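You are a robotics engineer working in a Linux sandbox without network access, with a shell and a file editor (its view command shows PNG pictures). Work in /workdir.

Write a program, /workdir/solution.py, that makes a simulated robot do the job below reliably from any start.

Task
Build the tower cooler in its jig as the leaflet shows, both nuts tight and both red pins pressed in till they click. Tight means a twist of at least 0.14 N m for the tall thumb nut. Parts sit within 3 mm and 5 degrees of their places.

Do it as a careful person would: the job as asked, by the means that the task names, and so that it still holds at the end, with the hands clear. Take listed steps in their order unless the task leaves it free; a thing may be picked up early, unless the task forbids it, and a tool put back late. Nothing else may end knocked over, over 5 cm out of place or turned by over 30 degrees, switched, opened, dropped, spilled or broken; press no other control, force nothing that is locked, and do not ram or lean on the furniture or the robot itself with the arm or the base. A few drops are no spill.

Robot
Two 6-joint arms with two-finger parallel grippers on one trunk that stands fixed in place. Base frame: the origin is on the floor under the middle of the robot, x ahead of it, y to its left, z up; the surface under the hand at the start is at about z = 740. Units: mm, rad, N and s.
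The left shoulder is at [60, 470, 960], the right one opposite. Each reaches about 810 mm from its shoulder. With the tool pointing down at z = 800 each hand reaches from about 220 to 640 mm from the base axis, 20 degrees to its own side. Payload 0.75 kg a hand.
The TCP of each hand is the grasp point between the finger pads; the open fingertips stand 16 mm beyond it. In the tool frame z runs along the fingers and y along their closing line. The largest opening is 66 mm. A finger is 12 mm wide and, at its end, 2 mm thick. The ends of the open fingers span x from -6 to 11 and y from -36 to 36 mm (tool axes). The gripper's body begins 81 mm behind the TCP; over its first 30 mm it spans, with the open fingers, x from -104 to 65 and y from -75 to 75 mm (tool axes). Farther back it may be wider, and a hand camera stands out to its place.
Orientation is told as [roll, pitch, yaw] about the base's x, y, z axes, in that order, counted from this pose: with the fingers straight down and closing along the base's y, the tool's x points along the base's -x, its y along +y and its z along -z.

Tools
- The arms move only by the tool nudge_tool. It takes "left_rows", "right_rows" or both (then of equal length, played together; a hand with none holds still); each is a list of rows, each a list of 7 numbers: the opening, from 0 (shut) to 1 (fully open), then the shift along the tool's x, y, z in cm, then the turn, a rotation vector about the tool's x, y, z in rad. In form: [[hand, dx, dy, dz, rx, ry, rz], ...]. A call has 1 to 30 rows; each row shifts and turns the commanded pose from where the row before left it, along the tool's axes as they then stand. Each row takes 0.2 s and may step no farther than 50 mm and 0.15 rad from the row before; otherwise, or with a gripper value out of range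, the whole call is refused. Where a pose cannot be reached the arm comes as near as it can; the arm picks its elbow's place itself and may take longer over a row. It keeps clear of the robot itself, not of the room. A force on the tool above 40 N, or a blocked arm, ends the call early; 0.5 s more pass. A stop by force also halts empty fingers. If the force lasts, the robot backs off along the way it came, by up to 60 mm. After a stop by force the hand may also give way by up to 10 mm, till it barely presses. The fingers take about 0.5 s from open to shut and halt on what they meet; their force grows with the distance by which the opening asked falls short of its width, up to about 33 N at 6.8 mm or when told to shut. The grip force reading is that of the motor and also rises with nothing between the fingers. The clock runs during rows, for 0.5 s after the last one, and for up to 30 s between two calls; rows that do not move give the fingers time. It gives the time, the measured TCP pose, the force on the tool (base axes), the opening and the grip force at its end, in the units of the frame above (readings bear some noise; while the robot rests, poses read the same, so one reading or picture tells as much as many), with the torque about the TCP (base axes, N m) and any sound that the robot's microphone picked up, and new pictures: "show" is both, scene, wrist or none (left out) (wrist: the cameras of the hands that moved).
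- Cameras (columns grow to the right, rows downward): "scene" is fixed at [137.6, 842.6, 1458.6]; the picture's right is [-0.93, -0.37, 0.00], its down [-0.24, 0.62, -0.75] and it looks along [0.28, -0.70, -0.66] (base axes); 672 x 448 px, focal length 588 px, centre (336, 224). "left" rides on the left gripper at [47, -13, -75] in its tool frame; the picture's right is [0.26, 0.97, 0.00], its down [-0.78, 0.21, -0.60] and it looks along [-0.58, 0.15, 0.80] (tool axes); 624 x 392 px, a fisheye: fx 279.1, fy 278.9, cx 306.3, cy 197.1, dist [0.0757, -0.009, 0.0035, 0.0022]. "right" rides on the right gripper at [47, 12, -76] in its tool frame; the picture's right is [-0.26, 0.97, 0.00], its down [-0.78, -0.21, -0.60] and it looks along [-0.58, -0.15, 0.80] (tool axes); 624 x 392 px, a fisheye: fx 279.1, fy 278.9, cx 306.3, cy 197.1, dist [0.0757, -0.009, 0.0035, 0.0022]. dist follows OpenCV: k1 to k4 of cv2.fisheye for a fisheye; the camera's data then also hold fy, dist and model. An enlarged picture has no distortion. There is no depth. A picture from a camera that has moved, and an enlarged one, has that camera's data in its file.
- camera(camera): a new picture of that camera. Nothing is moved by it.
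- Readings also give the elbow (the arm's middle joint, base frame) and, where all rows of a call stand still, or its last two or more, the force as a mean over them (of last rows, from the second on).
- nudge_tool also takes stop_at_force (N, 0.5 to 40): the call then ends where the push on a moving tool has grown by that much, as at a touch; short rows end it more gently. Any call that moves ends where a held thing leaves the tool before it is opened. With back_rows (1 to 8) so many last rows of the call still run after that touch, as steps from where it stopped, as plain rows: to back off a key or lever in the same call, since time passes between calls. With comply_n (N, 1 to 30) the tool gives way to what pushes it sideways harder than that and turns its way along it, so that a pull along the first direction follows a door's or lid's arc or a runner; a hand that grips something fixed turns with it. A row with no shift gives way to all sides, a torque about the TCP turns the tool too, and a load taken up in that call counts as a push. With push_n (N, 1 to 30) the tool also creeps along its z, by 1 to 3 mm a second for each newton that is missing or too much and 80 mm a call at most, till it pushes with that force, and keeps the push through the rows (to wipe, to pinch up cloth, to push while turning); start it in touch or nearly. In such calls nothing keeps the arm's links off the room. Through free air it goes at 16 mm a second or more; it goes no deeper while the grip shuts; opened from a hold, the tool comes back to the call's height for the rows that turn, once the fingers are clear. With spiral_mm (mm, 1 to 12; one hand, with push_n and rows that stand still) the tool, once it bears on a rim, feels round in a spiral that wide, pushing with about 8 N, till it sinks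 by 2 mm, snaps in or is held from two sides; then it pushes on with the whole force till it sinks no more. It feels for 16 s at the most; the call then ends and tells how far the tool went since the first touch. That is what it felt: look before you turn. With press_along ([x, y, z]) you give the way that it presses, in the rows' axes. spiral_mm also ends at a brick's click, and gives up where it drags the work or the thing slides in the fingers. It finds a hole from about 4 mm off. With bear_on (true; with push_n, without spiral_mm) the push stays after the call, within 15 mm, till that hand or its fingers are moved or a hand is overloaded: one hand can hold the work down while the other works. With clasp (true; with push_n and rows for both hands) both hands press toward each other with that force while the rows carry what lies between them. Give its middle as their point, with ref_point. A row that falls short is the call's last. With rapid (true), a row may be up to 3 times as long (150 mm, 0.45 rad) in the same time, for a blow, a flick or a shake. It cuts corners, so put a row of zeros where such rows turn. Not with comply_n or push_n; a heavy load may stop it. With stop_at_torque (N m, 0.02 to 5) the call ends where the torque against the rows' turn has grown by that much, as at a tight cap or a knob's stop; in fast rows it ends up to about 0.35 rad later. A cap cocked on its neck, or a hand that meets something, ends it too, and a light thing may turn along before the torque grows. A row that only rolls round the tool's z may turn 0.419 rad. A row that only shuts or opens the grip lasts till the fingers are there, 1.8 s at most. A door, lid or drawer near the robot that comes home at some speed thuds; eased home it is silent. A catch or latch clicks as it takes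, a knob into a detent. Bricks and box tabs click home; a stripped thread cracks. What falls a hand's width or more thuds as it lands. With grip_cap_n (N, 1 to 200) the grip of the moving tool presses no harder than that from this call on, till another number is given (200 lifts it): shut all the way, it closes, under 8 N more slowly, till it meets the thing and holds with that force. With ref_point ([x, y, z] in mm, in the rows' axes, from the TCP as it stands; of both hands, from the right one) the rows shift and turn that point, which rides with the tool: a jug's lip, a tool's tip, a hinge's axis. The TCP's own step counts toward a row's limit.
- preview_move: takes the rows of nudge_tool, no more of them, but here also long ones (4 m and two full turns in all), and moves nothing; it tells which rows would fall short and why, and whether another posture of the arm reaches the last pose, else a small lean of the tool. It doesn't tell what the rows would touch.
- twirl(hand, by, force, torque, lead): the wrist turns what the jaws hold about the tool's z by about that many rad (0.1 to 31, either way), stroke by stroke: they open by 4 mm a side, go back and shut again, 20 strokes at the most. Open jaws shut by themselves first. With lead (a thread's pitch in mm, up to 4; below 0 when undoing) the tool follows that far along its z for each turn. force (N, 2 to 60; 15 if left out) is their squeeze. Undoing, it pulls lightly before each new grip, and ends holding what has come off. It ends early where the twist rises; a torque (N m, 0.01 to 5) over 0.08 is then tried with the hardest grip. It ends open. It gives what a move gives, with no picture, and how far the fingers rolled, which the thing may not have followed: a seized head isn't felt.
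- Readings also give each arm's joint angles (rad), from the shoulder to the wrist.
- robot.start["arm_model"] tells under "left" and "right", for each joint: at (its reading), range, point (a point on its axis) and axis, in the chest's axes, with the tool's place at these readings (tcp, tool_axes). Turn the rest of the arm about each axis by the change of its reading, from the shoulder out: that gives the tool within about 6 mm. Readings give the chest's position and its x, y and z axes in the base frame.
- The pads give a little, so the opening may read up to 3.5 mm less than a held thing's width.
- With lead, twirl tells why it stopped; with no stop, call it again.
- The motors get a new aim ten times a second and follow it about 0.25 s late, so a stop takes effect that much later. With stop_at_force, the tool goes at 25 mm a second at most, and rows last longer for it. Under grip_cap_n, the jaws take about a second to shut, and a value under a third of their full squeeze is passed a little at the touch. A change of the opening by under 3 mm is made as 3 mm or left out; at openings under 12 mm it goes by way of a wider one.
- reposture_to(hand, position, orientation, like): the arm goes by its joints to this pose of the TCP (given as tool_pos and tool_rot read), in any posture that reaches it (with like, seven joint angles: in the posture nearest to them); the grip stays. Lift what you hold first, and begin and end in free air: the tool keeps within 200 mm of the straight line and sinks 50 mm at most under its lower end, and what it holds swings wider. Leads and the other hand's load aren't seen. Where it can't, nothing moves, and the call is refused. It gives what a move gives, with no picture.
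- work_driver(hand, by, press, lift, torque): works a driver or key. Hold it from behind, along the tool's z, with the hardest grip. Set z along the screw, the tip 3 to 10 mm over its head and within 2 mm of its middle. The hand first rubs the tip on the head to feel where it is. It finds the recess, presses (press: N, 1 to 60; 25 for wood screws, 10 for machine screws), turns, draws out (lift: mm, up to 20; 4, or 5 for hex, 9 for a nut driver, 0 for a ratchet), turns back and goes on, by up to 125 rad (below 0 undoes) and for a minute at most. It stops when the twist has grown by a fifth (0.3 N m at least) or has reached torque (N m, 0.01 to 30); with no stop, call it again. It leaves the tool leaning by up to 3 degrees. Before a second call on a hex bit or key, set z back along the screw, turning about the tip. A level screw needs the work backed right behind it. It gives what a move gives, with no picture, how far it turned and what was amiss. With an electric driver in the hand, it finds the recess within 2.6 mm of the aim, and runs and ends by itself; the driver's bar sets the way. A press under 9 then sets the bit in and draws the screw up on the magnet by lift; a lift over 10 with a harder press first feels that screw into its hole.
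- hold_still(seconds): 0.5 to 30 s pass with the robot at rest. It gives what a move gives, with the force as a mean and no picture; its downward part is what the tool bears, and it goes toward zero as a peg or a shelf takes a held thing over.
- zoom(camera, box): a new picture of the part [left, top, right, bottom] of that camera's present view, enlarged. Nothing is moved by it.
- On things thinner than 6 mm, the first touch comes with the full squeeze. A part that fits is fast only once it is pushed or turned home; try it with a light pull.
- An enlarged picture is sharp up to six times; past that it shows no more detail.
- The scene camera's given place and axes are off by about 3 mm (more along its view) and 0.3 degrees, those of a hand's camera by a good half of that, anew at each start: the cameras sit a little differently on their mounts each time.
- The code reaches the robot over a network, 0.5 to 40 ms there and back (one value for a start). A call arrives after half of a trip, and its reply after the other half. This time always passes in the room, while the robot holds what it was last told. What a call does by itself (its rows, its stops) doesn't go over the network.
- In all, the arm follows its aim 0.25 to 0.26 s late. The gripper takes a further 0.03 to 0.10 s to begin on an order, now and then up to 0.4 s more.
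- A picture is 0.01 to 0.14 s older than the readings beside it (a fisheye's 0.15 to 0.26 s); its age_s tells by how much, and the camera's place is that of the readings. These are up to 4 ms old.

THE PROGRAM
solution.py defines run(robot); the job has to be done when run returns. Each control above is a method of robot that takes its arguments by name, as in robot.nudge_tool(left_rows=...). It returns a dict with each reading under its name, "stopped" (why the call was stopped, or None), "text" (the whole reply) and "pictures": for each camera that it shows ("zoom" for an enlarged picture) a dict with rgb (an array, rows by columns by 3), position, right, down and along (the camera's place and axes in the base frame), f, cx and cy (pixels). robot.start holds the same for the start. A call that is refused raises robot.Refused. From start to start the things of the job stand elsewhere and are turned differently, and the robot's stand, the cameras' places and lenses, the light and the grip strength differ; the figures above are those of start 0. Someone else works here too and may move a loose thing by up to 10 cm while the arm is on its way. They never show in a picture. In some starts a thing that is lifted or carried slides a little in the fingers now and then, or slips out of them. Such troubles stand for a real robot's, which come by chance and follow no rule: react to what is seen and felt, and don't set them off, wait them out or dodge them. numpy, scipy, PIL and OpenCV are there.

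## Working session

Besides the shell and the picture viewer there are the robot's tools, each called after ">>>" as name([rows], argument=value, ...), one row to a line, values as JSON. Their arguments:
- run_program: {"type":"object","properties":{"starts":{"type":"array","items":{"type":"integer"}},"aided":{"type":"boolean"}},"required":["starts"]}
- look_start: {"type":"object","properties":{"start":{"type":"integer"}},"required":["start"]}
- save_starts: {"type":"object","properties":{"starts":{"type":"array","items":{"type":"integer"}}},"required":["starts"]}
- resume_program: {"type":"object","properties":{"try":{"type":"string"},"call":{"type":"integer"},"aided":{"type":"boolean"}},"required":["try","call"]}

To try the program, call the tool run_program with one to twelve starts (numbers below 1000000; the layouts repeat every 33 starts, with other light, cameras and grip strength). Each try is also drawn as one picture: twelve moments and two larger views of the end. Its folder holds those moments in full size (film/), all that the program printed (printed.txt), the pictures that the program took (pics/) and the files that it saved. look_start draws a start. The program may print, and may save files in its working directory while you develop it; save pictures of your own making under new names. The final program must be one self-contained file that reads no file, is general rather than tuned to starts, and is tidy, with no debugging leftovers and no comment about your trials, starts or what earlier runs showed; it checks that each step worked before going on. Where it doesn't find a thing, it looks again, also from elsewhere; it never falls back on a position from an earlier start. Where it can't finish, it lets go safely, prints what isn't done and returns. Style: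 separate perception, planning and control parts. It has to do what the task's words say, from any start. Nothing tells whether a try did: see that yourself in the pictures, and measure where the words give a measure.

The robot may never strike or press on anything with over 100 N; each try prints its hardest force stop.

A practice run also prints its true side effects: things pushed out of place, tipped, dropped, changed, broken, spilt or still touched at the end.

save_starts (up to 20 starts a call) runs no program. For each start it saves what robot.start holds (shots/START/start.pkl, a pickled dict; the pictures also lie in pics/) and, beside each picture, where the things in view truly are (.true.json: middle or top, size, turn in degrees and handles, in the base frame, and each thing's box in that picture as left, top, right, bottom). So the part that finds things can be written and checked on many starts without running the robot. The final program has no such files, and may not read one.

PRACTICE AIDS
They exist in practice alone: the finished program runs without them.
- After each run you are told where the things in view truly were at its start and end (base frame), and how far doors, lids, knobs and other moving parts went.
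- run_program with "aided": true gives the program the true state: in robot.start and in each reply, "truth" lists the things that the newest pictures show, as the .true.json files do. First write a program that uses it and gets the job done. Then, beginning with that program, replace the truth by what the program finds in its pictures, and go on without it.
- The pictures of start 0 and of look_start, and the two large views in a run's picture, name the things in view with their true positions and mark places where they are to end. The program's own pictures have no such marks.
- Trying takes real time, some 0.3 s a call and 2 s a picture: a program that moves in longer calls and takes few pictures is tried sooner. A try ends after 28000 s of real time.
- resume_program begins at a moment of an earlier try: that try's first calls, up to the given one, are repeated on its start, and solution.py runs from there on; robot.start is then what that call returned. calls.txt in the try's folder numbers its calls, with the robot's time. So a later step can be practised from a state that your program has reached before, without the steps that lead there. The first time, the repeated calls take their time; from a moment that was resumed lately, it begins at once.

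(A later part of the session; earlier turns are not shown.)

```bash
cd /workdir; cat src/h_scout.py src/i_job.py
```

```text
# =====================================================================================
# Control: looking round the table
# =====================================================================================

class Stuck(Exception):
    """The job cannot be finished."""


class Scout:
    """Moves the cameras about, to calibrate them on the jig and to find what is missing."""

    def __init__(self, world, arms):
        self.world, self.arms, self.table, self.charted = world, arms, TableMap(), False

    def room(self, apart=()):
        """Until the table is charted, all that may stand on it is kept clear of."""
        return Room(self.world, apart, TABLE if self.charted else TABLE + 125)

    def park(self, arm):
        side = arm.chain.side
        if not arm.parked:
            arm.opening = FULL_OPENING if arm.hand.width > 40 else arm.opening
            arm.travel(self.room(), arm.chain.joints(pose(rot_z(-side) @ POINTING_DOWN, (260, -470 * side, 1030))), 0)
            arm.parked = True

    def call(self, hand):
        """The hand's arm, with the other one out of its way."""
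        for arm in self.arms:
            if arm.hand is not hand:
                self.park(arm)
        return next(arm for arm in self.arms if arm.hand is hand)

    def visit(self, hand, point, distance, radius, unlike=()):
        """A view of the point from about that far, or None if the hand cannot get one."""
        q = viewpoint(self.room(), hand, point, distance, unlike)
        if q is None:
            return None
        arm = self.call(hand)
        arm.opening = FULL_OPENING
        arm.travel(self.room(), q)
        return arm.look(point, radius)

    def find_jig(self, hand):
        """Get the jig into a view of this hand, whose errors are not known yet."""
        world, side, earlier = self.world, -hand.chain.side, []
        for x, y in ((450, 0), (420, 60 * side), (480, 200 * side), (400, -120 * side), (500, 0)):
            point = world.all(JIG)[0].middle() if world.all(JIG) else np.array([x, y, TABLE])
            view = self.visit(hand, point, 340 if world.all(JIG) else 430, 170 if world.all(JIG) else 270, earlier)
            if view:
                earlier.append(hand.where())
                finder = Finder(world, view)
                if world.all(JIG) and finder.rejoin(world.all(JIG)[0]):
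                    return earlier[-1:]
                if not world.all(JIG):
                    add_missing(world, [finder], [JIG])
                    if world.all(JIG):
                        return earlier[-1:]
        raise Stuck("the jig was not found")

    def calibrate(self, hand):
        """Look at the jig from several sides, which shows the errors of the joints and of the camera's mount."""
        earlier, good = self.find_jig(hand), 0
        jig = self.world.all(JIG)[0]
        for _ in range(7):
            view = self.visit(hand, jig.middle(), 280, 120, earlier)
            if view and good < 3:
                earlier.append(hand.where())
                good += self.world.observe(view, jig, 0.55).score >= 0.55 or Finder(self.world, view).rejoin(jig)
                debug_view(self.world, view, "calibrate")
            if good == 3:
                return
        raise Stuck(f"the {hand.name} camera could not be calibrated")

    def stations(self, hand):
        """Points on the table from which a hand's half of it is seen."""
        middle, side = self.world.all(JIG)[0].T[:3, 3], -hand.chain.side
        return [middle + (x, side * y, 0) for x, y in ((-110, 130), (130, 130), (130, 400), (-110, 400))]

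    def survey(self):
        world, finders = self.world, []
        for arm in self.arms:
            arm.reposture(arm.hand.reading)
        for hand in world.hands:
            self.calibrate(hand)
            views = [self.visit(hand, point, 390, 240) for point in self.stations(hand)]
            finders += [Finder(world, view) for view in views if view]
        self.chart(finders)
        for finder in finders: debug_view(world, finder.view, "survey")
        for kind in (LEAFLET, RACK, BLOCK, *PARTS):
            self.seek(kind, kind.count, needed=kind not in (LEAFLET, BLOCK))
        self.charted = True

    def chart(self, finders, fallen=False):
        """Enter in the world what these views show."""
        world = self.world
        for finder in finders:
            world.aim_view(finder.view)
            self.table.add(finder)
        foot = None if world.all(LEAFLET) else self.table.leaflet()
        if foot is not None:
            world.put(Thing(LEAFLET, foot), foot, on_table(foot, 4, 1))
        add_missing(world, finders, [RACK])
        add_missing(world, finders, [BLOCK, *(kind for kind in PARTS if fallen or kind is not PIPE)], fallen)
        self.riddles = [finder.view.on_level(uv.mean(0), TABLE + 8) for finder in finders
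                        for uv, area in finder.blobs(finder.explained()) if area > 150]

    def scan(self, view, fallen=False):
        """Check the loose things that the view shows, drop those that are gone, and add the missing."""
        world, finder = self.world, Finder(self.world, view)
        for thing in [thing for thing in world.things if thing.parent is None and thing.kind in PARTS]:
            if finder.bareness(thing.shape, thing.T, thing) is not None:
                world.loosen(thing, on_table(thing.T, 1.5, 2, 0))
                fit = world.observe(view, thing, 0.45)
                if fit.score < 0.45 and (finder.bareness(thing.shape, thing.T, thing) or 0) > 0.45:
                    debug("gone", thing.kind, thing.T[:3, 3])
                    world.forget(thing)
        self.chart([finder], fallen)
        debug_view(world, view, "scan")

    def nearest_hand(self, point):
        return min(self.world.hands, key=lambda hand: norm(hand.chain.shoulder - point))

    def seek(self, kind, count, near=None, fallen=False, needed=True):
        """Look till that many things of the kind are known: near a point first, then everywhere."""
        world = self.world
        inland = self.table.inland()
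        cell = lambda p: tuple(np.clip(((p[:2] - self.table.CORNER) / self.table.CELL).astype(int), 0, np.array(inland.shape) - 1))
        riddles = []
        for point in self.riddles:
            if inland[cell(point)] > 15 and all(norm(point - other) > 90 for other in riddles):
                riddles.append(point)
        everywhere = [(point, 380, 235) for hand in world.hands for point in self.stations(hand)]
        spots = [(near, 300, 185)] * 2 if near is not None else [(point, 300, 150) for point in riddles[:6]]
        earlier = {}
        for point, distance, radius in spots + (everywhere * 2 if needed else everywhere[1::4]):
            if len(world.all(kind)) >= count:
                return
            hand, before = self.nearest_hand(point), earlier.setdefault(tuple(point), [])
            view = self.visit(hand, point, distance, radius, before or [hand.where()])
            if view:
                before.append(hand.where())
                self.scan(view, fallen)
        if needed and len(world.all(kind)) < count:
            raise Stuck(f"a {kind} was not found")


# =====================================================================================
# Control: the job
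# =====================================================================================

class Job:
    def __init__(self, robot):
        self.robot, self.world = robot, World(robot.start)
        self.arms = [Arm(robot, self.world, hand) for hand in self.world.hands]
        self.scout = Scout(self.world, self.arms)
        self.planner = Planner(self.world, self.scout.table)
        self.to_do, self.built = leaflet_steps(), []

    # ------------------------------------------------------------------ seeing

    def see_jig(self, view):
        """Fit the jig together with all that is built in it."""
        whole = Shape().add(JIG.shape, pose())
        for thing in self.built:
            whole.add(thing.shape, thing.T)
        fit = self.world.observe(view, self.jig, 0.3, shape=whole.done(1000), apart=self.built)
        debug("jig fit", round(fit.score, 2), fit.samples, self.jig.T[:3, 3])
        return fit.score >= 0.3

    def see_load(self, view, thing):
        """Fit the held part, which may have slid in the fingers."""
        world = self.world
        world.loosen(thing, self.play(thing, (0.7, 0.1, 0.7), (0.4, 1.5, 0.4)))
        before = thing.T
        fit = world.match(view, thing)
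        if fit.score < 0.5:
            world.loosen(thing, self.play(thing, (3, 0.3, 3), (1, 9, 2)))
            pad = shift(z=FINGER_TIP - 5)
            starts = [inv(view.hand.mount.T) @ pad @ pose(rot_y(rad(a))) @ inv(pad) @ thing.T for a in range(-24, 25, 4)]
            fit = max([fit, world.match(view, thing)] + [world.match(view, thing, start=T) for T in starts], key=lambda f: f.score)
        if fit.score > 0.3:
            world.accept(view, thing, fit)
        debug("load fit", round(fit.score, 2), fit.samples, show(gap(inv(before), inv(thing.T))))
        return fit.score > 0.3

    @staticmethod
    def play(thing, shift_mm, turn_deg):
        """The covariance of a held part from its play about the pads, told in the tool's axes."""
        axes = adjoint(inv(thing.T) @ shift(z=FINGER_TIP - 5))
        return axes @ spread(np.array(shift_mm), np.array(turn_deg)) @ axes.T

    # ------------------------------------------------------------------ taking

    def pick(self, arm, thing, grip):
        world, hand, chain = self.world, arm.hand, arm.chain
        room = Room(world, [thing])
        gap_mm = next((g for g in (8, 6.5) if room.clearance(chain, chain.joints(thing.where() @ grip.T), grip.width + 2 * g) > 3), 5)
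        arm.opening = FULL_OPENING if grip.width < 20 and thing.parent is None and room.clearance(
            chain, chain.joints(thing.where() @ grip.T @ shift(z=-Planner.BACK_OFF)), FULL_OPENING) > 7 else min(grip.width + 2 * gap_mm, FULL_OPENING)
        arm.travel(Room(world), chain.joints(thing.where() @ grip.T @ shift(z=-Planner.BACK_OFF)))
        view = arm.look(thing.middle(), thing.shape.radius + 22)
        if thing.parent is None:
            world.loosen(thing, on_table(thing.T, 2.5, 6 if thing.kind.round else 2.5, 0))
        else:
            world.observe(view, thing.parent)
        before = thing.where()
        fit = world.observe(view, thing)
        debug("pick fit", thing.kind, round(fit.score, 2), fit.samples, show(gap(before, thing.where())))
        debug_view(world, view, "pick")
        if fit.score < 0.35:
            raise Misplaced(thing)
        T = thing.where() @ grip.T
        arm.opening = min(grip.width + 2 * gap_mm, FULL_OPENING)
        arm.line(T @ shift(z=-16))
        arm.settle(T @ shift(z=-16), 1.5, 1.5, 3)
        arm.line(T, 50)
        arm.settle(T, 1.5, 1.5, 1.0, tries=3)
        slid = gap(T, hand.where()) * (1, 0, 1, 0, 1, 0)
        arm.set_opening(0)
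        debug("gripped", hand.width, arm.reply[arm.name + "_grasp_force"], show(gap(T, hand.where())))
        if not -5 < hand.width - grip.width < 3:
            arm.set_opening(grip.width + 2 * gap_mm if hand.width < grip.width else FULL_OPENING)
            arm.line(T @ shift(z=-Planner.BACK_OFF))
            raise Misplaced(thing)
        lift = 45 if thing.parent else 20
        thing.T = inv(grip.T @ step(slid))
        world.put(thing, thing.T, self.play(thing, (1.5, 0.8, 1.5), (1.5, 3, 2)), hand)
        arm.line(shift(z=lift) @ T, 60)

    # ------------------------------------------------------------------ putting

    def hold_for(self, holds):
        """The best of the part's twin poses for the grip it is held in, or None."""
        while np.isfinite(holds.cost).any():
            place = int(holds.best()[:, 0].argmin())
            if holds.confirm(place, 0):
                return holds.parts[place, holds.choice(place, 0)[2]]
        return None

    def release(self, arm, thing, W, doubt, parent=None, rise=30.0):
        arm.set_opening(arm.hand.width + 2 * Planner.RELEASE_GAP + 2)
        self.world.put(thing, W, doubt, parent)
        arm.line(shift(z=rise) @ arm.hand.where(), 80, rest=1)

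    def lay_down(self, arm, thing, poses):
        """Put the held part on the table, at the best of these poses."""
        world, hand = self.world, arm.hand
        self.see_load(arm.look(thing.middle(), thing.shape.radius + 20), thing)
        W = self.hold_for(self.planner.laying(Room(world), hand, thing.kind, poses, [Grip(inv(thing.T), hand.width, 0)]))
        if W is None:
            raise Mishap(f"the {thing.kind} cannot be put down as it is held")
        T = W @ inv(thing.T)
        arm.travel(Room(world), arm.chain.joints(shift(z=25) @ T), 0)
        arm.line(shift(z=8) @ T)
        arm.settle(shift(z=8) @ T, 2.5, 1.5, 2)
        arm.line(shift(z=-2.5) @ T, 40)
        W = shift(*(thing.where() - W)[:2, 3]) @ W
        self.release(arm, thing, W, on_table(W, 2, 3))

    def line_up(self, arm, thing, seat):
        """Bring the held part over its seat and measure both; gives the seat's twin that it faces."""
        world, hand, chain = self.world, arm.hand, arm.chain
        W = self.hold_for(self.planner.seating(Room(world), hand, seat, self.jig.T @ seat.T, [Grip(inv(thing.T), hand.width, 0)]))
        if W is None:
            raise Mishap(f"the {thing.kind} cannot be seated as it is held")
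        target = inv(self.jig.T) @ W
        T = self.jig.T @ shift(seat.aside, 0, seat.entry + 16) @ target @ inv(thing.T)
        if thing.kind in PLATES:
            peek = shift(*(-40 * unit(T[:3, 0] * (1, 1, 0)))) @ T
            T = peek if np.isfinite(chain.strain(peek)) else T
        arm.travel(Room(world), chain.joints(T))
        self.measure(arm, thing, seat)
        return target

    def measure(self, arm, thing, seat):
        mouth = carry(self.jig.T @ seat.T, (0, 0, seat.entry / 2))
        view = arm.look((thing.middle() + mouth) / 2, max(thing.shape.radius + 15, 60))
        seen = self.see_load(view, thing), self.see_jig(view)
        debug_view(self.world, view, "over")
        return all(seen)

    def insert(self, arm, thing, seat, target):
        """Lower the held part into its seat, feeling for the way where it meets something."""
        def tool(height, x=0.0, y=0.0, yaw=0.0):
            return self.jig.T @ shift(x, y, height) @ target @ pose(rot_z(yaw)) @ inv(thing.T)

        def height():
            offset = (inv(self.jig.T) @ thing.where())[:3, 3] - target[:3, 3]
            debug("  at", offset, np.degrees(gap(self.jig.T @ target, thing.where())[3:]), arm.reply[arm.name + "_force"], arm.hand.width)
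            return offset[2]

        chain, room = arm.chain, Room(self.world)
        lowest = next((h for h in np.arange(0, seat.short, 2.0)
                       if room.clearance(chain, chain.joints(tool(h)), arm.hand.width + 8, 3) > 1.5), seat.short)
        arm.line(tool(seat.entry + 14))
        arm.line(tool(seat.entry + 7), 50, rest=1)
        self.measure(arm, thing, seat)
        arm.settle(tool(seat.entry + 4), 0.5, 0.6, 2, thing.T[:3, 3], 8)
        aim, stride, searches = seat.entry + 4, 13, 0
        while True:
            aim = max(aim - stride, lowest - 5 * (lowest == 0))
            arm.line(tool(aim), 35)
            debug("aim", round(aim, 1))
            now = height()
            while now > max(aim + 4.5, lowest + 2):
                if searches == 3:
                    arm.line(tool(seat.entry + 14), 60)
                    return False
                searches += 1
                aim = now - 9
                wide = 1.2 * searches + 0.6
                turn = np.linspace(0, 4 * np.pi, 17)
                size = wide * np.sin(np.linspace(0, np.pi, 17)) ** 0.5
                arm.send([arm.command_for(chain.joints(tool(aim, r * np.cos(a), r * np.sin(a), rad(0.5 * r) * np.sin(1.5 * a))) - arm.hand.error())
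                          for a, r in zip(turn, np.nan_to_num(size))])
                debug("searched", searches, round(aim, 1))
                now = height()
            if now < lowest + 2 or aim < lowest - 4:
                return True
            stride = 20

    def seat_part(self, arm, thing, seat):
        target = self.line_up(arm, thing, seat)
        for _ in range(3):
            if self.insert(arm, thing, seat, target):
                break
        else:
            raise Mishap(f"the {thing.kind} would not go into its seat")
        self.measure(arm, thing, seat)
        debug("before release", show(gap(self.jig.T @ target, thing.where())))
        self.release(arm, thing, target, spread(0.5, 0.7), self.jig, 35)
        view = arm.look(thing.middle(), max(thing.shape.radius + 20, 70))
        self.see_jig(view)
        fit = self.world.observe(view, thing)
        debug("seated fit", round(fit.score, 2), fit.samples, show(gap(target, thing.T)))
        debug_view(self.world, view, "seated")
        self.built.append(thing)

    # ------------------------------------------------------------------ steps

    def loose(self, kind):
        return [thing for thing in self.world.all(kind) if thing not in self.built]

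    def choose(self, seat):
        """The part, the move, and whether that move leads straight to the seat."""
        things = self.loose(seat.kind)
        options = [(thing, *self.planner.moves(thing, seat, self.jig.T @ seat.T)) for thing in things]
        direct = min(((move.cost, k) for k, (_, move, _) in enumerate(options) if move), default=(np.inf, 0))
        if direct[0] > 9:
            for thing, _, by_relay in options:
                move = by_relay()
                if move and move.cost + 3 < direct[0]:
                    return thing, move, False
        if not np.isfinite(direct[0]):
            raise Stuck(f"the {seat.kind} is out of reach")
        return *options[direct[1]][:2], True

    def fit_part(self, seat):
        for _ in range(10):
            try:
                self.scout.seek(seat.kind, len([thing for thing in self.built if thing.kind is seat.kind]) + 1)
                thing, move, direct = self.choose(seat)
                debug("MOVE", thing.kind, thing.middle(), move.hand.name, "direct" if direct else "relay", round(move.cost, 1), "lean", np.degrees(lean_of(thing.where() @ move.grip.T)).round())
                arm = self.scout.call(move.hand)
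                self.pick(arm, thing, move.grip)
                if direct:
                    return self.seat_part(arm, thing, seat)
                self.lay_down(arm, thing, [move.target])
            except Misplaced as trouble:
                thing = trouble.args[0]
                print(f"the {thing.kind} is not where it was")
                self.world.forget(thing)
                self.scout.seek(thing.kind, len(self.world.all(thing.kind)) + 1, thing.middle() * (1, 1, 0) + (0, 0, TABLE), True)
        raise Stuck(f"the {seat.kind} could not be fitted")

    def build(self):
        self.scout.survey()
        self.jig = self.world.all(JIG)[0]
        while self.to_do:
            self.fit_part(self.to_do[0])
            self.to_do.pop(0)


class Misplaced(Mishap):
    """A thing is not where it was thought to be."""
```

>>> run_program(starts=[1,5,7])

```text
start 1: the program ran to its end; ended at 175 s after 132 calls; force stops 0; side effects: cooler pipe1 is still touched; picture: runs/008_start1/film.png
truly, at the start (base frame, mm): grooved base middle [289.0, -195.0, 755.0], turned -3.0 degrees; u-shaped heat pipe middle [493.0, -300.0, 799.0], turned -90.0 degrees; u-shaped heat pipe middle [531.0, -300.0, 799.0], turned -90.0 degrees; u-shaped heat pipe middle [567.0, -300.0, 799.0], turned -90.0 degrees; clamp bridge middle [315.0, -365.0, 758.0], turned 145.0 degrees; copper fin pack middle [438.0, 250.0, 744.0], turned -63.0 degrees; copper fin pack middle [349.0, 41.0, 744.0], turned 127.0 degrees; aluminium fin pack middle [321.0, 248.0, 744.0], turned 11.0 degrees; aluminium fin pack middle [650.0, 197.0, 744.0], turned 143.0 degrees; aluminium fin pack middle [583.0, 29.0, 744.0], turned 38.0 degrees; aluminium fin pack middle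 [480.0, 78.0, 744.0], turned 78.0 degrees; aluminium fin pack middle [617.0, -100.0, 744.0], turned 99.0 degrees; top cover middle [593.0, 351.0, 748.0], turned -63.0 degrees; clip-on fan middle [466.0, -579.0, 781.0], turned 67.0 degrees; clip-on fan middle [695.0, -503.0, 781.0], turned -107.0 degrees; tall thumb nut middle [403.0, -221.0, 751.0], turned -96.0 degrees
truly, at the end (base frame, mm): grooved base middle [460.0, -100.0, 763.0], turned -90.0 degrees; u-shaped heat pipe middle [493.0, -300.0, 799.0], turned -90.0 degrees; u-shaped heat pipe middle [532.0, -301.0, 840.0], turned -90.0 degrees; u-shaped heat pipe middle [477.0, -100.0, 811.0], turned -90.0 degrees; clamp bridge middle [315.0, -365.0, 758.0], turned 145.0 degrees; copper fin pack middle [438.0, 250.0, 744.0], turned -63.0 degrees; copper fin pack middle [349.0, 41.0, 744.0], turned 127.0 degrees; aluminium fin pack middle [321.0, 248.0, 744.0], turned 11.0 degrees; aluminium fin pack middle [650.0, 197.0, 744.0], turned 143.0 degrees; aluminium fin pack middle [583.0, 29.0, 744.0], turned 38.0 degrees; aluminium fin pack middle [480.0, 78.0, 744.0], turned 78.0 degrees; aluminium fin pack middle [617.0, -100.0, 744.0], turned 99.0 degrees; top cover middle [593.0, 351.0, 748.0], turned -63.0 degrees; clip-on fan middle [466.0, -579.0, 781.0], turned 67.0 degrees; clip-on fan middle [695.0, -503.0, 781.0], turned -107.0 degrees; tall thumb nut middle [403.0, -221.0, 751.0], turned -96.0 degrees
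elf.follow(route(room, self.hand, self.planned(), q, opening), 200.0, rest)
                       ~~~~~^^^^^^^^^^^^^^^^^^^^^^^^^^^^^^^^^^^^^^^^^^^^^
  File "solution.py", line 1267, in route
    raise Mishap(f"no free way for the {hand.name} hand")
<run_path>.Mishap: no free way for the right hand

start 5: the program ran to its end; ended at 176 s after 108 calls; force stops 0; side effects: none; picture: runs/008_start5/film.png
truly, at the start (base frame, mm): grooved base middle [349.0, -86.0, 755.0], turned 50.0 degrees; u-shaped heat pipe middle [493.0, -200.0, 799.0], turned -90.0 degrees; u-shaped heat pipe middle [531.0, -200.0, 799.0], turned -90.0 degrees; u-shaped heat pipe middle [567.0, -200.0, 799.0], turned -90.0 degrees; clamp bridge middle [312.0, -321.0, 758.0], turned 6.0 degrees; copper fin pack middle [598.0, 189.0, 744.0], turned 24.0 degrees; copper fin pack middle [480.0, 232.0, 744.0], turned -128.0 degrees; aluminium fin pack middle [335.0, 430.0, 744.0], turned 130.0 degrees; aluminium fin pack middle [321.0, 63.0, 744.0], turned -88.0 degrees; aluminium fin pack middle [483.0, 366.0, 744.0], turned -55.0 degrees; aluminium fin pack middle [670.0, 343.0, 744.0], turned -61.0 degrees; aluminium fin pack middle [614.0, -21.0, 744.0], turned 138.0 degrees; top cover middle [425.0, 132.0, 748.0], turned 171.0 degrees; clip-on fan middle [487.0, -115.0, 781.0], turned -112.0 degrees; clip-on fan middle [606.0, -384.0, 781.0], turned 136.0 degrees; tall thumb nut middle [504.0, -521.0, 751.0], turned -137.0 degrees
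truly, at the end (base frame, mm): grooved base middle [460.0, 0.0, 763.0], turned -90.0 degrees; u-shaped heat pipe middle [493.0, -200.0, 799.0], turned -90.0 degrees; u-shaped heat pipe middle [531.0, -200.0, 799.0], turned -90.0 degrees; u-shaped heat pipe middle [459.0, 0.0, 811.0], turned -90.0 degrees; clamp bridge middle [312.0, -321.0, 758.0], turned 6.0 degrees; copper fin pack middle [598.0, 189.0, 744.0], turned 24.0 degrees; copper fin pack middle [480.0, 232.0, 744.0], turned -128.0 degrees; aluminium fin pack middle [335.0, 430.0, 744.0], turned 130.0 degrees; aluminium fin pack middle [321.0, 63.0, 744.0], turned -88.0 degrees; aluminium fin pack middle [483.0, 366.0, 744.0], turned -55.0 degrees; aluminium fin pack middle [670.0, 343.0, 744.0], turned -61.0 degrees; aluminium fin pack middle [614.0, -21.0, 744.0], turned 138.0 degrees; top cover middle [425.0, 132.0, 748.0], turned 171.0 degrees; clip-on fan middle [487.0, -115.0, 781.0], turned -112.0 degrees; clip-on fan middle [606.0, -384.0, 781.0], turned 136.0 degrees; tall thumb nut middle [504.0, -521.0, 751.0], turned -137.0 degrees
~~^^^^^^^^^^^^^^^^^^^^^^^^^^^^^^^^^
  File "solution.py", line 1500, in send
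    raise Mishap(f"the {self.name} arm was stopped: {reply['stopped']}")
<run_path>.Mishap: the right arm was stopped: stopped in row 4 (right hand): the held thing left the tool; the commanded pose is now the measured one

start 7: the program ran to its end; ended at 262 s after 165 calls; force stops 0; side effects: cooler pipe0 is still touched; picture: runs/008_start7/film.png
truly, at the start (base frame, mm): grooved base middle [341.0, -130.0, 755.0], turned -88.0 degrees; u-shaped heat pipe middle [443.0, -200.0, 799.0], turned -90.0 degrees; u-shaped heat pipe middle [481.0, -200.0, 799.0], turned -90.0 degrees; u-shaped heat pipe middle [517.0, -200.0, 799.0], turned -90.0 degrees; clamp bridge middle [304.0, -193.0, 758.0], turned -83.0 degrees; copper fin pack middle [514.0, 349.0, 744.0], turned -83.0 degrees; copper fin pack middle [388.0, 117.0, 744.0], turned 20.0 degrees; aluminium fin pack middle [242.0, 165.0, 744.0], turned -56.0 degrees; aluminium fin pack middle [234.0, 30.0, 744.0], turned -61.0 degrees; aluminium fin pack middle [343.0, 407.0, 744.0], turned -18.0 degrees; aluminium fin pack middle [413.0, 231.0, 744.0], turned 37.0 degrees; aluminium fin pack middle [275.0, 289.0, 744.0], turned -152.0 degrees; top cover middle [535.0, 195.0, 748.0], turned 103.0 degrees; clip-on fan middle [363.0, -493.0, 781.0], turned 65.0 degrees; clip-on fan middle [673.0, -373.0, 781.0], turned -29.0 degrees; tall thumb nut middle [427.0, -332.0, 751.0], turned 121.0 degrees
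truly, at the end (base frame, mm): grooved base middle [410.0, 0.0, 763.0], turned 90.0 degrees; u-shaped heat pipe middle [443.0, -201.0, 843.0], turned -90.0 degrees; u-shaped heat pipe middle [411.0, 0.0, 811.0], turned -90.0 degrees; u-shaped heat pipe middle [427.0, 0.0, 811.0], turned -90.0 degrees; clamp bridge middle [304.0, -193.0, 758.0], turned -83.0 degrees; copper fin pack middle [514.0, 349.0, 744.0], turned -83.0 degrees; copper fin pack middle [388.0, 117.0, 744.0], turned 20.0 degrees; aluminium fin pack middle [242.0, 165.0, 744.0], turned -56.0 degrees; aluminium fin pack middle [234.0, 30.0, 744.0], turned -61.0 degrees; aluminium fin pack middle [343.0, 407.0, 744.0], turned -18.0 degrees; aluminium fin pack middle [413.0, 231.0, 744.0], turned 37.0 degrees; aluminium fin pack middle [275.0, 289.0, 744.0], turned -152.0 degrees; top cover middle [535.0, 195.0, 748.0], turned 103.0 degrees; clip-on fan middle [363.0, -493.0, 781.0], turned 65.0 degrees; clip-on fan middle [673.0, -373.0, 781.0], turned -29.0 degrees; tall thumb nut middle [427.0, -332.0, 751.0], turned 121.0 degrees
elf.follow(route(room, self.hand, self.planned(), q, opening), 200.0, rest)
                       ~~~~~^^^^^^^^^^^^^^^^^^^^^^^^^^^^^^^^^^^^^^^^^^^^^
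  File "solution.py", line 1267, in route
    raise Mishap(f"no free way for the {hand.name} hand")
<run_path>.Mishap: no free way for the right hand
```

```bash
cd /workdir/runs/008_start1; grep -v blob log.txt | cut -c1-170 | head -150
```

```text
[3 4] EXTRA nudge_tool {"right joints allow a turn about the tool's z of": [1.92, -4.014]}
[4 6] EXTRA nudge_tool {"left joints allow a turn about the tool's z of": [4.363, -1.745]}
[5 6] EXTRA zoom {'1.39 times; it has an f, cx and cy of its own': ''}
[6 9] EXTRA nudge_tool {"left joints allow a turn about the tool's z of": [5.236, -0.698]}
[7 9] EXTRA zoom {'2.11 times; it has an f, cx and cy of its own': ''}
[8 16] EXTRA nudge_tool {"left joints allow a turn about the tool's z of": [2.269, -3.84]}
[9 17] EXTRA nudge_tool {"left joints allow a turn about the tool's z of": [1.92, -4.189]}
[10 17] EXTRA zoom {'2.11 times; it has an f, cx and cy of its own': ''}
[11 20] EXTRA nudge_tool {"left joints allow a turn about the tool's z of": [1.222, -4.887]}
[12 20] EXTRA zoom {'2.09 times; it has an f, cx and cy of its own': ''}
[13 22] EXTRA nudge_tool {"left joints allow a turn about the tool's z of": [0.698, -5.236]}
[14 22] EXTRA zoom {'1.43 times; it has an f, cx and cy of its own': ''}
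[15 24] EXTRA nudge_tool {"left joints allow a turn about the tool's z of": [0.349, -5.585]}
[16 24] EXTRA zoom {'1.44 times; it has an f, cx and cy of its own': ''}
[17 26] EXTRA nudge_tool {"left joints allow a turn about the tool's z of": [0.524, -5.411]}
[18 26] EXTRA zoom {'1.43 times; it has an f, cx and cy of its own': ''}
[19 28] EXTRA nudge_tool {"left joints allow a turn about the tool's z of": [1.222, -4.712]}
[20 28] EXTRA zoom {'1.43 times; it has an f, cx and cy of its own': ''}
[21 35] EXTRA nudge_tool {"left joints allow a turn about the tool's z of": [4.014, -1.92]}
[22 38] EXTRA nudge_tool {"right joints allow a turn about the tool's z of": [1.047, -4.887]}
[23 38] EXTRA zoom {'1.77 times; it has an f, cx and cy of its own': ''}
[24 42] EXTRA nudge_tool {"right joints allow a turn about the tool's z of": [2.793, -3.142]}
[25 42] EXTRA zoom {'2.10 times; it has an f, cx and cy of its own': ''}
[26 47] EXTRA nudge_tool {"right joints allow a turn about the tool's z of": [4.887, -1.047]}
[27 47] EXTRA zoom {'2.11 times; it has an f, cx and cy of its own': ''}
[28 50] EXTRA nudge_tool {"right joints allow a turn about the tool's z of": [4.189, -1.745]}
[29 50] EXTRA zoom {'2.11 times; it has an f, cx and cy of its own': ''}
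[30 52] EXTRA nudge_tool {"right joints allow a turn about the tool's z of": [4.538, -1.396]}
[31 52] EXTRA zoom {'1.42 times; it has an f, cx and cy of its own': ''}
[32 54] EXTRA nudge_tool {"right joints allow a turn about the tool's z of": [4.712, -1.396]}
[33 54] EXTRA zoom {'1.43 times; it has an f, cx and cy of its own': ''}
[34 57] EXTRA nudge_tool {"right joints allow a turn about the tool's z of": [5.411, -0.524]}
[35 57] EXTRA zoom {'1.44 times; it has an f, cx and cy of its own': ''}
[36 59] EXTRA nudge_tool {"right joints allow a turn about the tool's z of": [4.887, -1.047]}
[37 59] EXTRA zoom {'1.43 times; it has an f, cx and cy of its own': ''}
[37 59] leaflet 0.9408673
[37 59] left [-0.15  0.22 -0.1  -0.05 -0.25 -1.06] [-0.6  0.8 -0.7 -0.   0.1  0.1]
[37 59] right [-1.05  0.26 -0.59  2.67  0.17  0.73] [ 0.8  1.3 -1.5  0.   0.1  0. ]
[37 59] CHECKPOINT 0 call 37 cpu 13 wall 68
[37 59] MOVE base [ 289.8  -196.71  754.98] right direct 0.0 lean 0.0
[38 74] EXTRA nudge_tool {"right joints allow a turn about the tool's z of": [2.094, -3.84]}
[39 74] EXTRA zoom {'1.57 times; it has an f, cx and cy of its own': ''}
[39 74] pick fit base 0.71 500 [ 2.1 -1.9 -0.  -0.  -0.  -0.1]
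[40 75] EXTRA nudge_tool {"right joints allow a turn about the tool's z of": [2.094, -3.84]}
[40 75] settle [0.7  1.68 2.79] 0.53
[41 76] EXTRA nudge_tool {"right joints allow a turn about the tool's z of": [2.094, -3.84]}
[41 76] settle [0.01 1.54 0.84] 0.55
[42 76] EXTRA nudge_tool {"right joints allow a turn about the tool's z of": [2.094, -3.84]}
[42 76] settle [-0.69 -0.73  0.42] 0.42
[43 77] EXTRA nudge_tool {"right joints allow a turn about the tool's z of": [2.094, -3.84]}
[43 77] settle [ 1.48 -1.17  0.79] 0.3
[44 78] EXTRA nudge_tool {"right joints allow a turn about the tool's z of": [2.094, -3.84]}
[44 78] settle [ 1.03 -0.28  0.18] 0.25
[45 80] EXTRA nudge_tool {"right joints allow a turn about the tool's z of": [2.094, -3.84]}
[45 80] gripped 51.8 25.0 [-1.  -0.1 -0.1  0.  -0.2 -0.1]
[46 80] EXTRA nudge_tool {"right joints allow a turn about the tool's z of": [2.094, -3.84]}
[47 84] EXTRA nudge_tool {"right joints allow a turn about the tool's z of": [0.698, -5.236]}
[48 84] EXTRA zoom {'1.42 times; it has an f, cx and cy of its own': ''}
[48 84] load fit 0.69 500 [ 0.3  0.3 -0.4 -0.4  1.1  0.2]
[48 84] jig fit 0.63 500 [462.28 -99.6  740.02]
[49 85] EXTRA nudge_tool {"right joints allow a turn about the tool's z of": [0.698, -5.236]}
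[50 86] EXTRA nudge_tool {"right joints allow a turn about the tool's z of": [0.698, -5.236]}
[51 86] EXTRA zoom {'1.40 times; it has an f, cx and cy of its own': ''}
[51 86] load fit 0.72 500 [-0.  -0.  -0.1 -0.1 -0.1  0.1]
[51 86] jig fit 0.64 500 [462.34 -99.55 740.03]
[51 86] settle [-0.69  0.31  0.27] 0.62
[52 87] EXTRA nudge_tool {"right joints allow a turn about the tool's z of": [0.698, -5.236]}
[52 87] settle [-2.14 -1.18 -3.76] 0.56
[53 88] EXTRA nudge_tool {"right joints allow a turn about the tool's z of": [0.698, -5.236]}
[53 88] settle [-0.14  0.6  -2.65] 0.18
[54 88] EXTRA nudge_tool {"right joints allow a turn about the tool's z of": [0.698, -5.236]}
[54 88] settle [ 0.01  0.71 -2.26] 0.2
[55 89] EXTRA nudge_tool {"right joints allow a turn about the tool's z of": [0.698, -5.236]}
[55 89] settle [-0.6  -0.61 -1.89] 0.31
[56 90] EXTRA nudge_tool {"right joints allow a turn about the tool's z of": [0.698, -5.236]}
[56 90] settle [1.19 0.78 0.02] 0.38
[57 91] EXTRA nudge_tool {"right joints allow a turn about the tool's z of": [0.698, -5.236]}
[57 91] settle [0.79 0.16 0.23] 0.05
[58 91] EXTRA nudge_tool {"right joints allow a turn about the tool's z of": [0.698, -5.236]}
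[58 91] settle [-1.7  -2.03 -1.78] 0.5
[59 92] EXTRA nudge_tool {"right joints allow a turn about the tool's z of": [0.698, -5.236]}
[60 93] EXTRA nudge_tool {"right joints allow a turn about the tool's z of": [0.698, -5.236]}
[60 93] aim 31.0
[60 93]   at [ 1.49 -0.39 31.61] [ 0.17 -0.3  -0.1 ] [1.2, -0.7, -0.8] 51.8
[61 94] EXTRA nudge_tool {"right joints allow a turn about the tool's z of": [0.698, -5.236]}
[61 94] aim 11.0
[61 94]   at [ 2.21 -0.22 12.27] [ 0.13 -0.33 -0.2 ] [1.2, 0.1, -1.6] 51.8
[62 95] EXTRA nudge_tool {"right joints allow a turn about the tool's z of": [0.698, -5.236]}
[62 95] aim -5.0
[62 95]   at [ 5.01 -0.01  4.12] [ 0.24 -0.92  0.04] [-2.9, -2.8, 7.3] 52.0
[63 99] EXTRA nudge_tool {"right joints allow a turn about the tool's z of": [0.698, -5.236]}
[63 99] searched 1 -4.9
[63 99]   at [5.09 0.19 3.52] [ 0.24 -0.87  0.15] [-3.7, -4.0, 5.7] 51.8
[64 103] EXTRA nudge_tool {"right joints allow a turn about the tool's z of": [0.698, -5.236]}
[64 103] searched 2 -5.5
[64 103]   at [5.01 0.23 3.64] [ 0.35 -0.87  0.03] [-4.8, -6.0, 5.2] 51.8
[65 107] EXTRA nudge_tool {"right joints allow a turn about the tool's z of": [0.698, -5.236]}
[65 107] searched 3 -5.4
[65 107]   at [4.09 0.09 3.42] [ 0.23 -0.86 -0.14] [-8.0, -7.8, 7.9] 52.0
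[66 109] EXTRA nudge_tool {"right joints allow a turn about the tool's z of": [0.698, -5.236]}
[67 109] EXTRA nudge_tool {"right joints allow a turn about the tool's z of": [0.698, -5.236]}
[68 110] EXTRA nudge_tool {"right joints allow a turn about the tool's z of": [0.698, -5.236]}
[69 110] EXTRA zoom {'1.40 times; it has an f, cx and cy of its own': ''}
[69 110] load fit 0.7 500 [ 0.   0.1  1.1  0.6  0.8 -0.1]
[69 110] jig fit 0.65 500 [462.34 -99.56 740.03]
[69 110] settle [ 0.1  -1.02  3.28] 0.97
[70 111] EXTRA nudge_tool {"right joints allow a turn about the tool's z of": [0.698, -5.236]}
[70 111] settle [-1.48 -1.21  0.1 ] 0.58
[71 112] EXTRA nudge_tool {"right joints allow a turn about the tool's z of": [0.698, -5.236]}
[71 112] settle [-0.44 -1.05 -1.07] 0.29
[72 113] EXTRA nudge_tool {"right joints allow a turn about the tool's z of": [0.698, -5.236]}
[72 113] settle [ 0.48 -0.28 -1.16] 0.1
[73 113] EXTRA nudge_tool {"right joints allow a turn about the tool's z of": [0.698, -5.236]}
[73 113] settle [ 0.41  0.63 -1.16] 0.18
[74 114] EXTRA nudge_tool {"right joints allow a turn about the tool's z of": [0.698, -5.236]}
[74 114] settle [ 0.41  0.63 -1.36] 0.18
[75 115] EXTRA nudge_tool {"right joints allow a turn about the tool's z of": [0.698, -5.236]}
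[75 115] settle [-0.66 -1.21 -1.3 ] 0.4
[76 116] EXTRA nudge_tool {"right joints allow a turn about the tool's z of": [0.698, -5.236]}
[76 116] settle [ 0.7   0.81 -1.49] 0.36
[77 116] EXTRA nudge_tool {"right joints allow a turn about the tool's z of": [0.698, -5.236]}
[78 117] EXTRA nudge_tool {"right joints allow a turn about the tool's z of": [0.698, -5.236]}
[78 117] aim 31.0
[78 117]   at [ 1.68  0.05 33.78] [ 0.18 -0.38  0.  ] [-0.6, 0.4, -1.5] 51.8
[79 118] EXTRA nudge_tool {"right joints allow a turn about the tool's z of": [0.698, -5.236]}
[79 118] aim 11.0
[79 118]   at [ 1.81 -0.13 13.15] [ 0.14 -0.12 -0.15] [-0.2, -0.2, -1.0] 51.8
[80 120] EXTRA nudge_tool {"right joints allow a turn about the tool's z of": [0.698, -5.236]}
[80 120] aim -5.0
[80 120]   at [3.97 0.01 6.19] [ 0.3  -0.65  0.02] [-4.0, -5.6, 8.1] 52.0
[81 123] EXTRA nudge_tool {"right joints allow a turn about the tool's z of": [0.698, -5.236]}
[81 123] searched 1 -2.8
[81 123]   at [4.46 0.08 5.87] [ 0.3  -0.88 -0.1 ] [-6.6, -7.7, 7.1] 52.0
[82 127] EXTRA nudge_tool {"right joints allow a turn about the tool's z of": [0.698, -5.236]}
[82 127] searched 2 -3.1
[82 127]   at [5.58 0.16 5.66] [ 0.3  -0.94 -0.1 ] [-2.9, -4.2, 5.6] 51.8
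[83 131] EXTRA nudge_tool {"right joints allow a turn about the tool's z of": [0.698, -5.236]}
[83 131] searched 3 -3.3
[83 131]   at [3.55 0.06 5.77] [ 0.18 -0.65 -0.15] [-4.6, -5.6, 8.3] 52.0
[84 133] EXTRA nudge_tool {"right joints allow a turn about the tool's z of": [0.698, -5.236]}
[85 133] EXTRA nudge_tool {"right joints allow a turn about the tool's z of": [0.698, -5.236]}
[86 134] EXTRA nudge_tool {"right joints allow a turn about the tool's z of": [0.698, -5.236]}
[87 134] EXTRA zoom {'1.42 times; it has an f, cx and cy of its own': ''}
[87 134] load fit 0.71 500 [-0.1  0.1  0.2  0.4  0.6  0.1]
[87 134] jig fit 0.64 500 [462.37 -99.56 740.03]
[87 134] settle [0.2  0.84 4.05] 0.62
[88 135] EXTRA nudge_tool {"right joints allow a turn about the tool's z of": [0.698, -5.236]}
[88 135] settle [-0.26  0.89  1.11] 0.35
[89 136] EXTRA nudge_tool {"right joints allow a turn about the tool's z of": [0.698, -5.236]}
[89 136] settle [ 0.47 -0.17  0.84] 0.22
```

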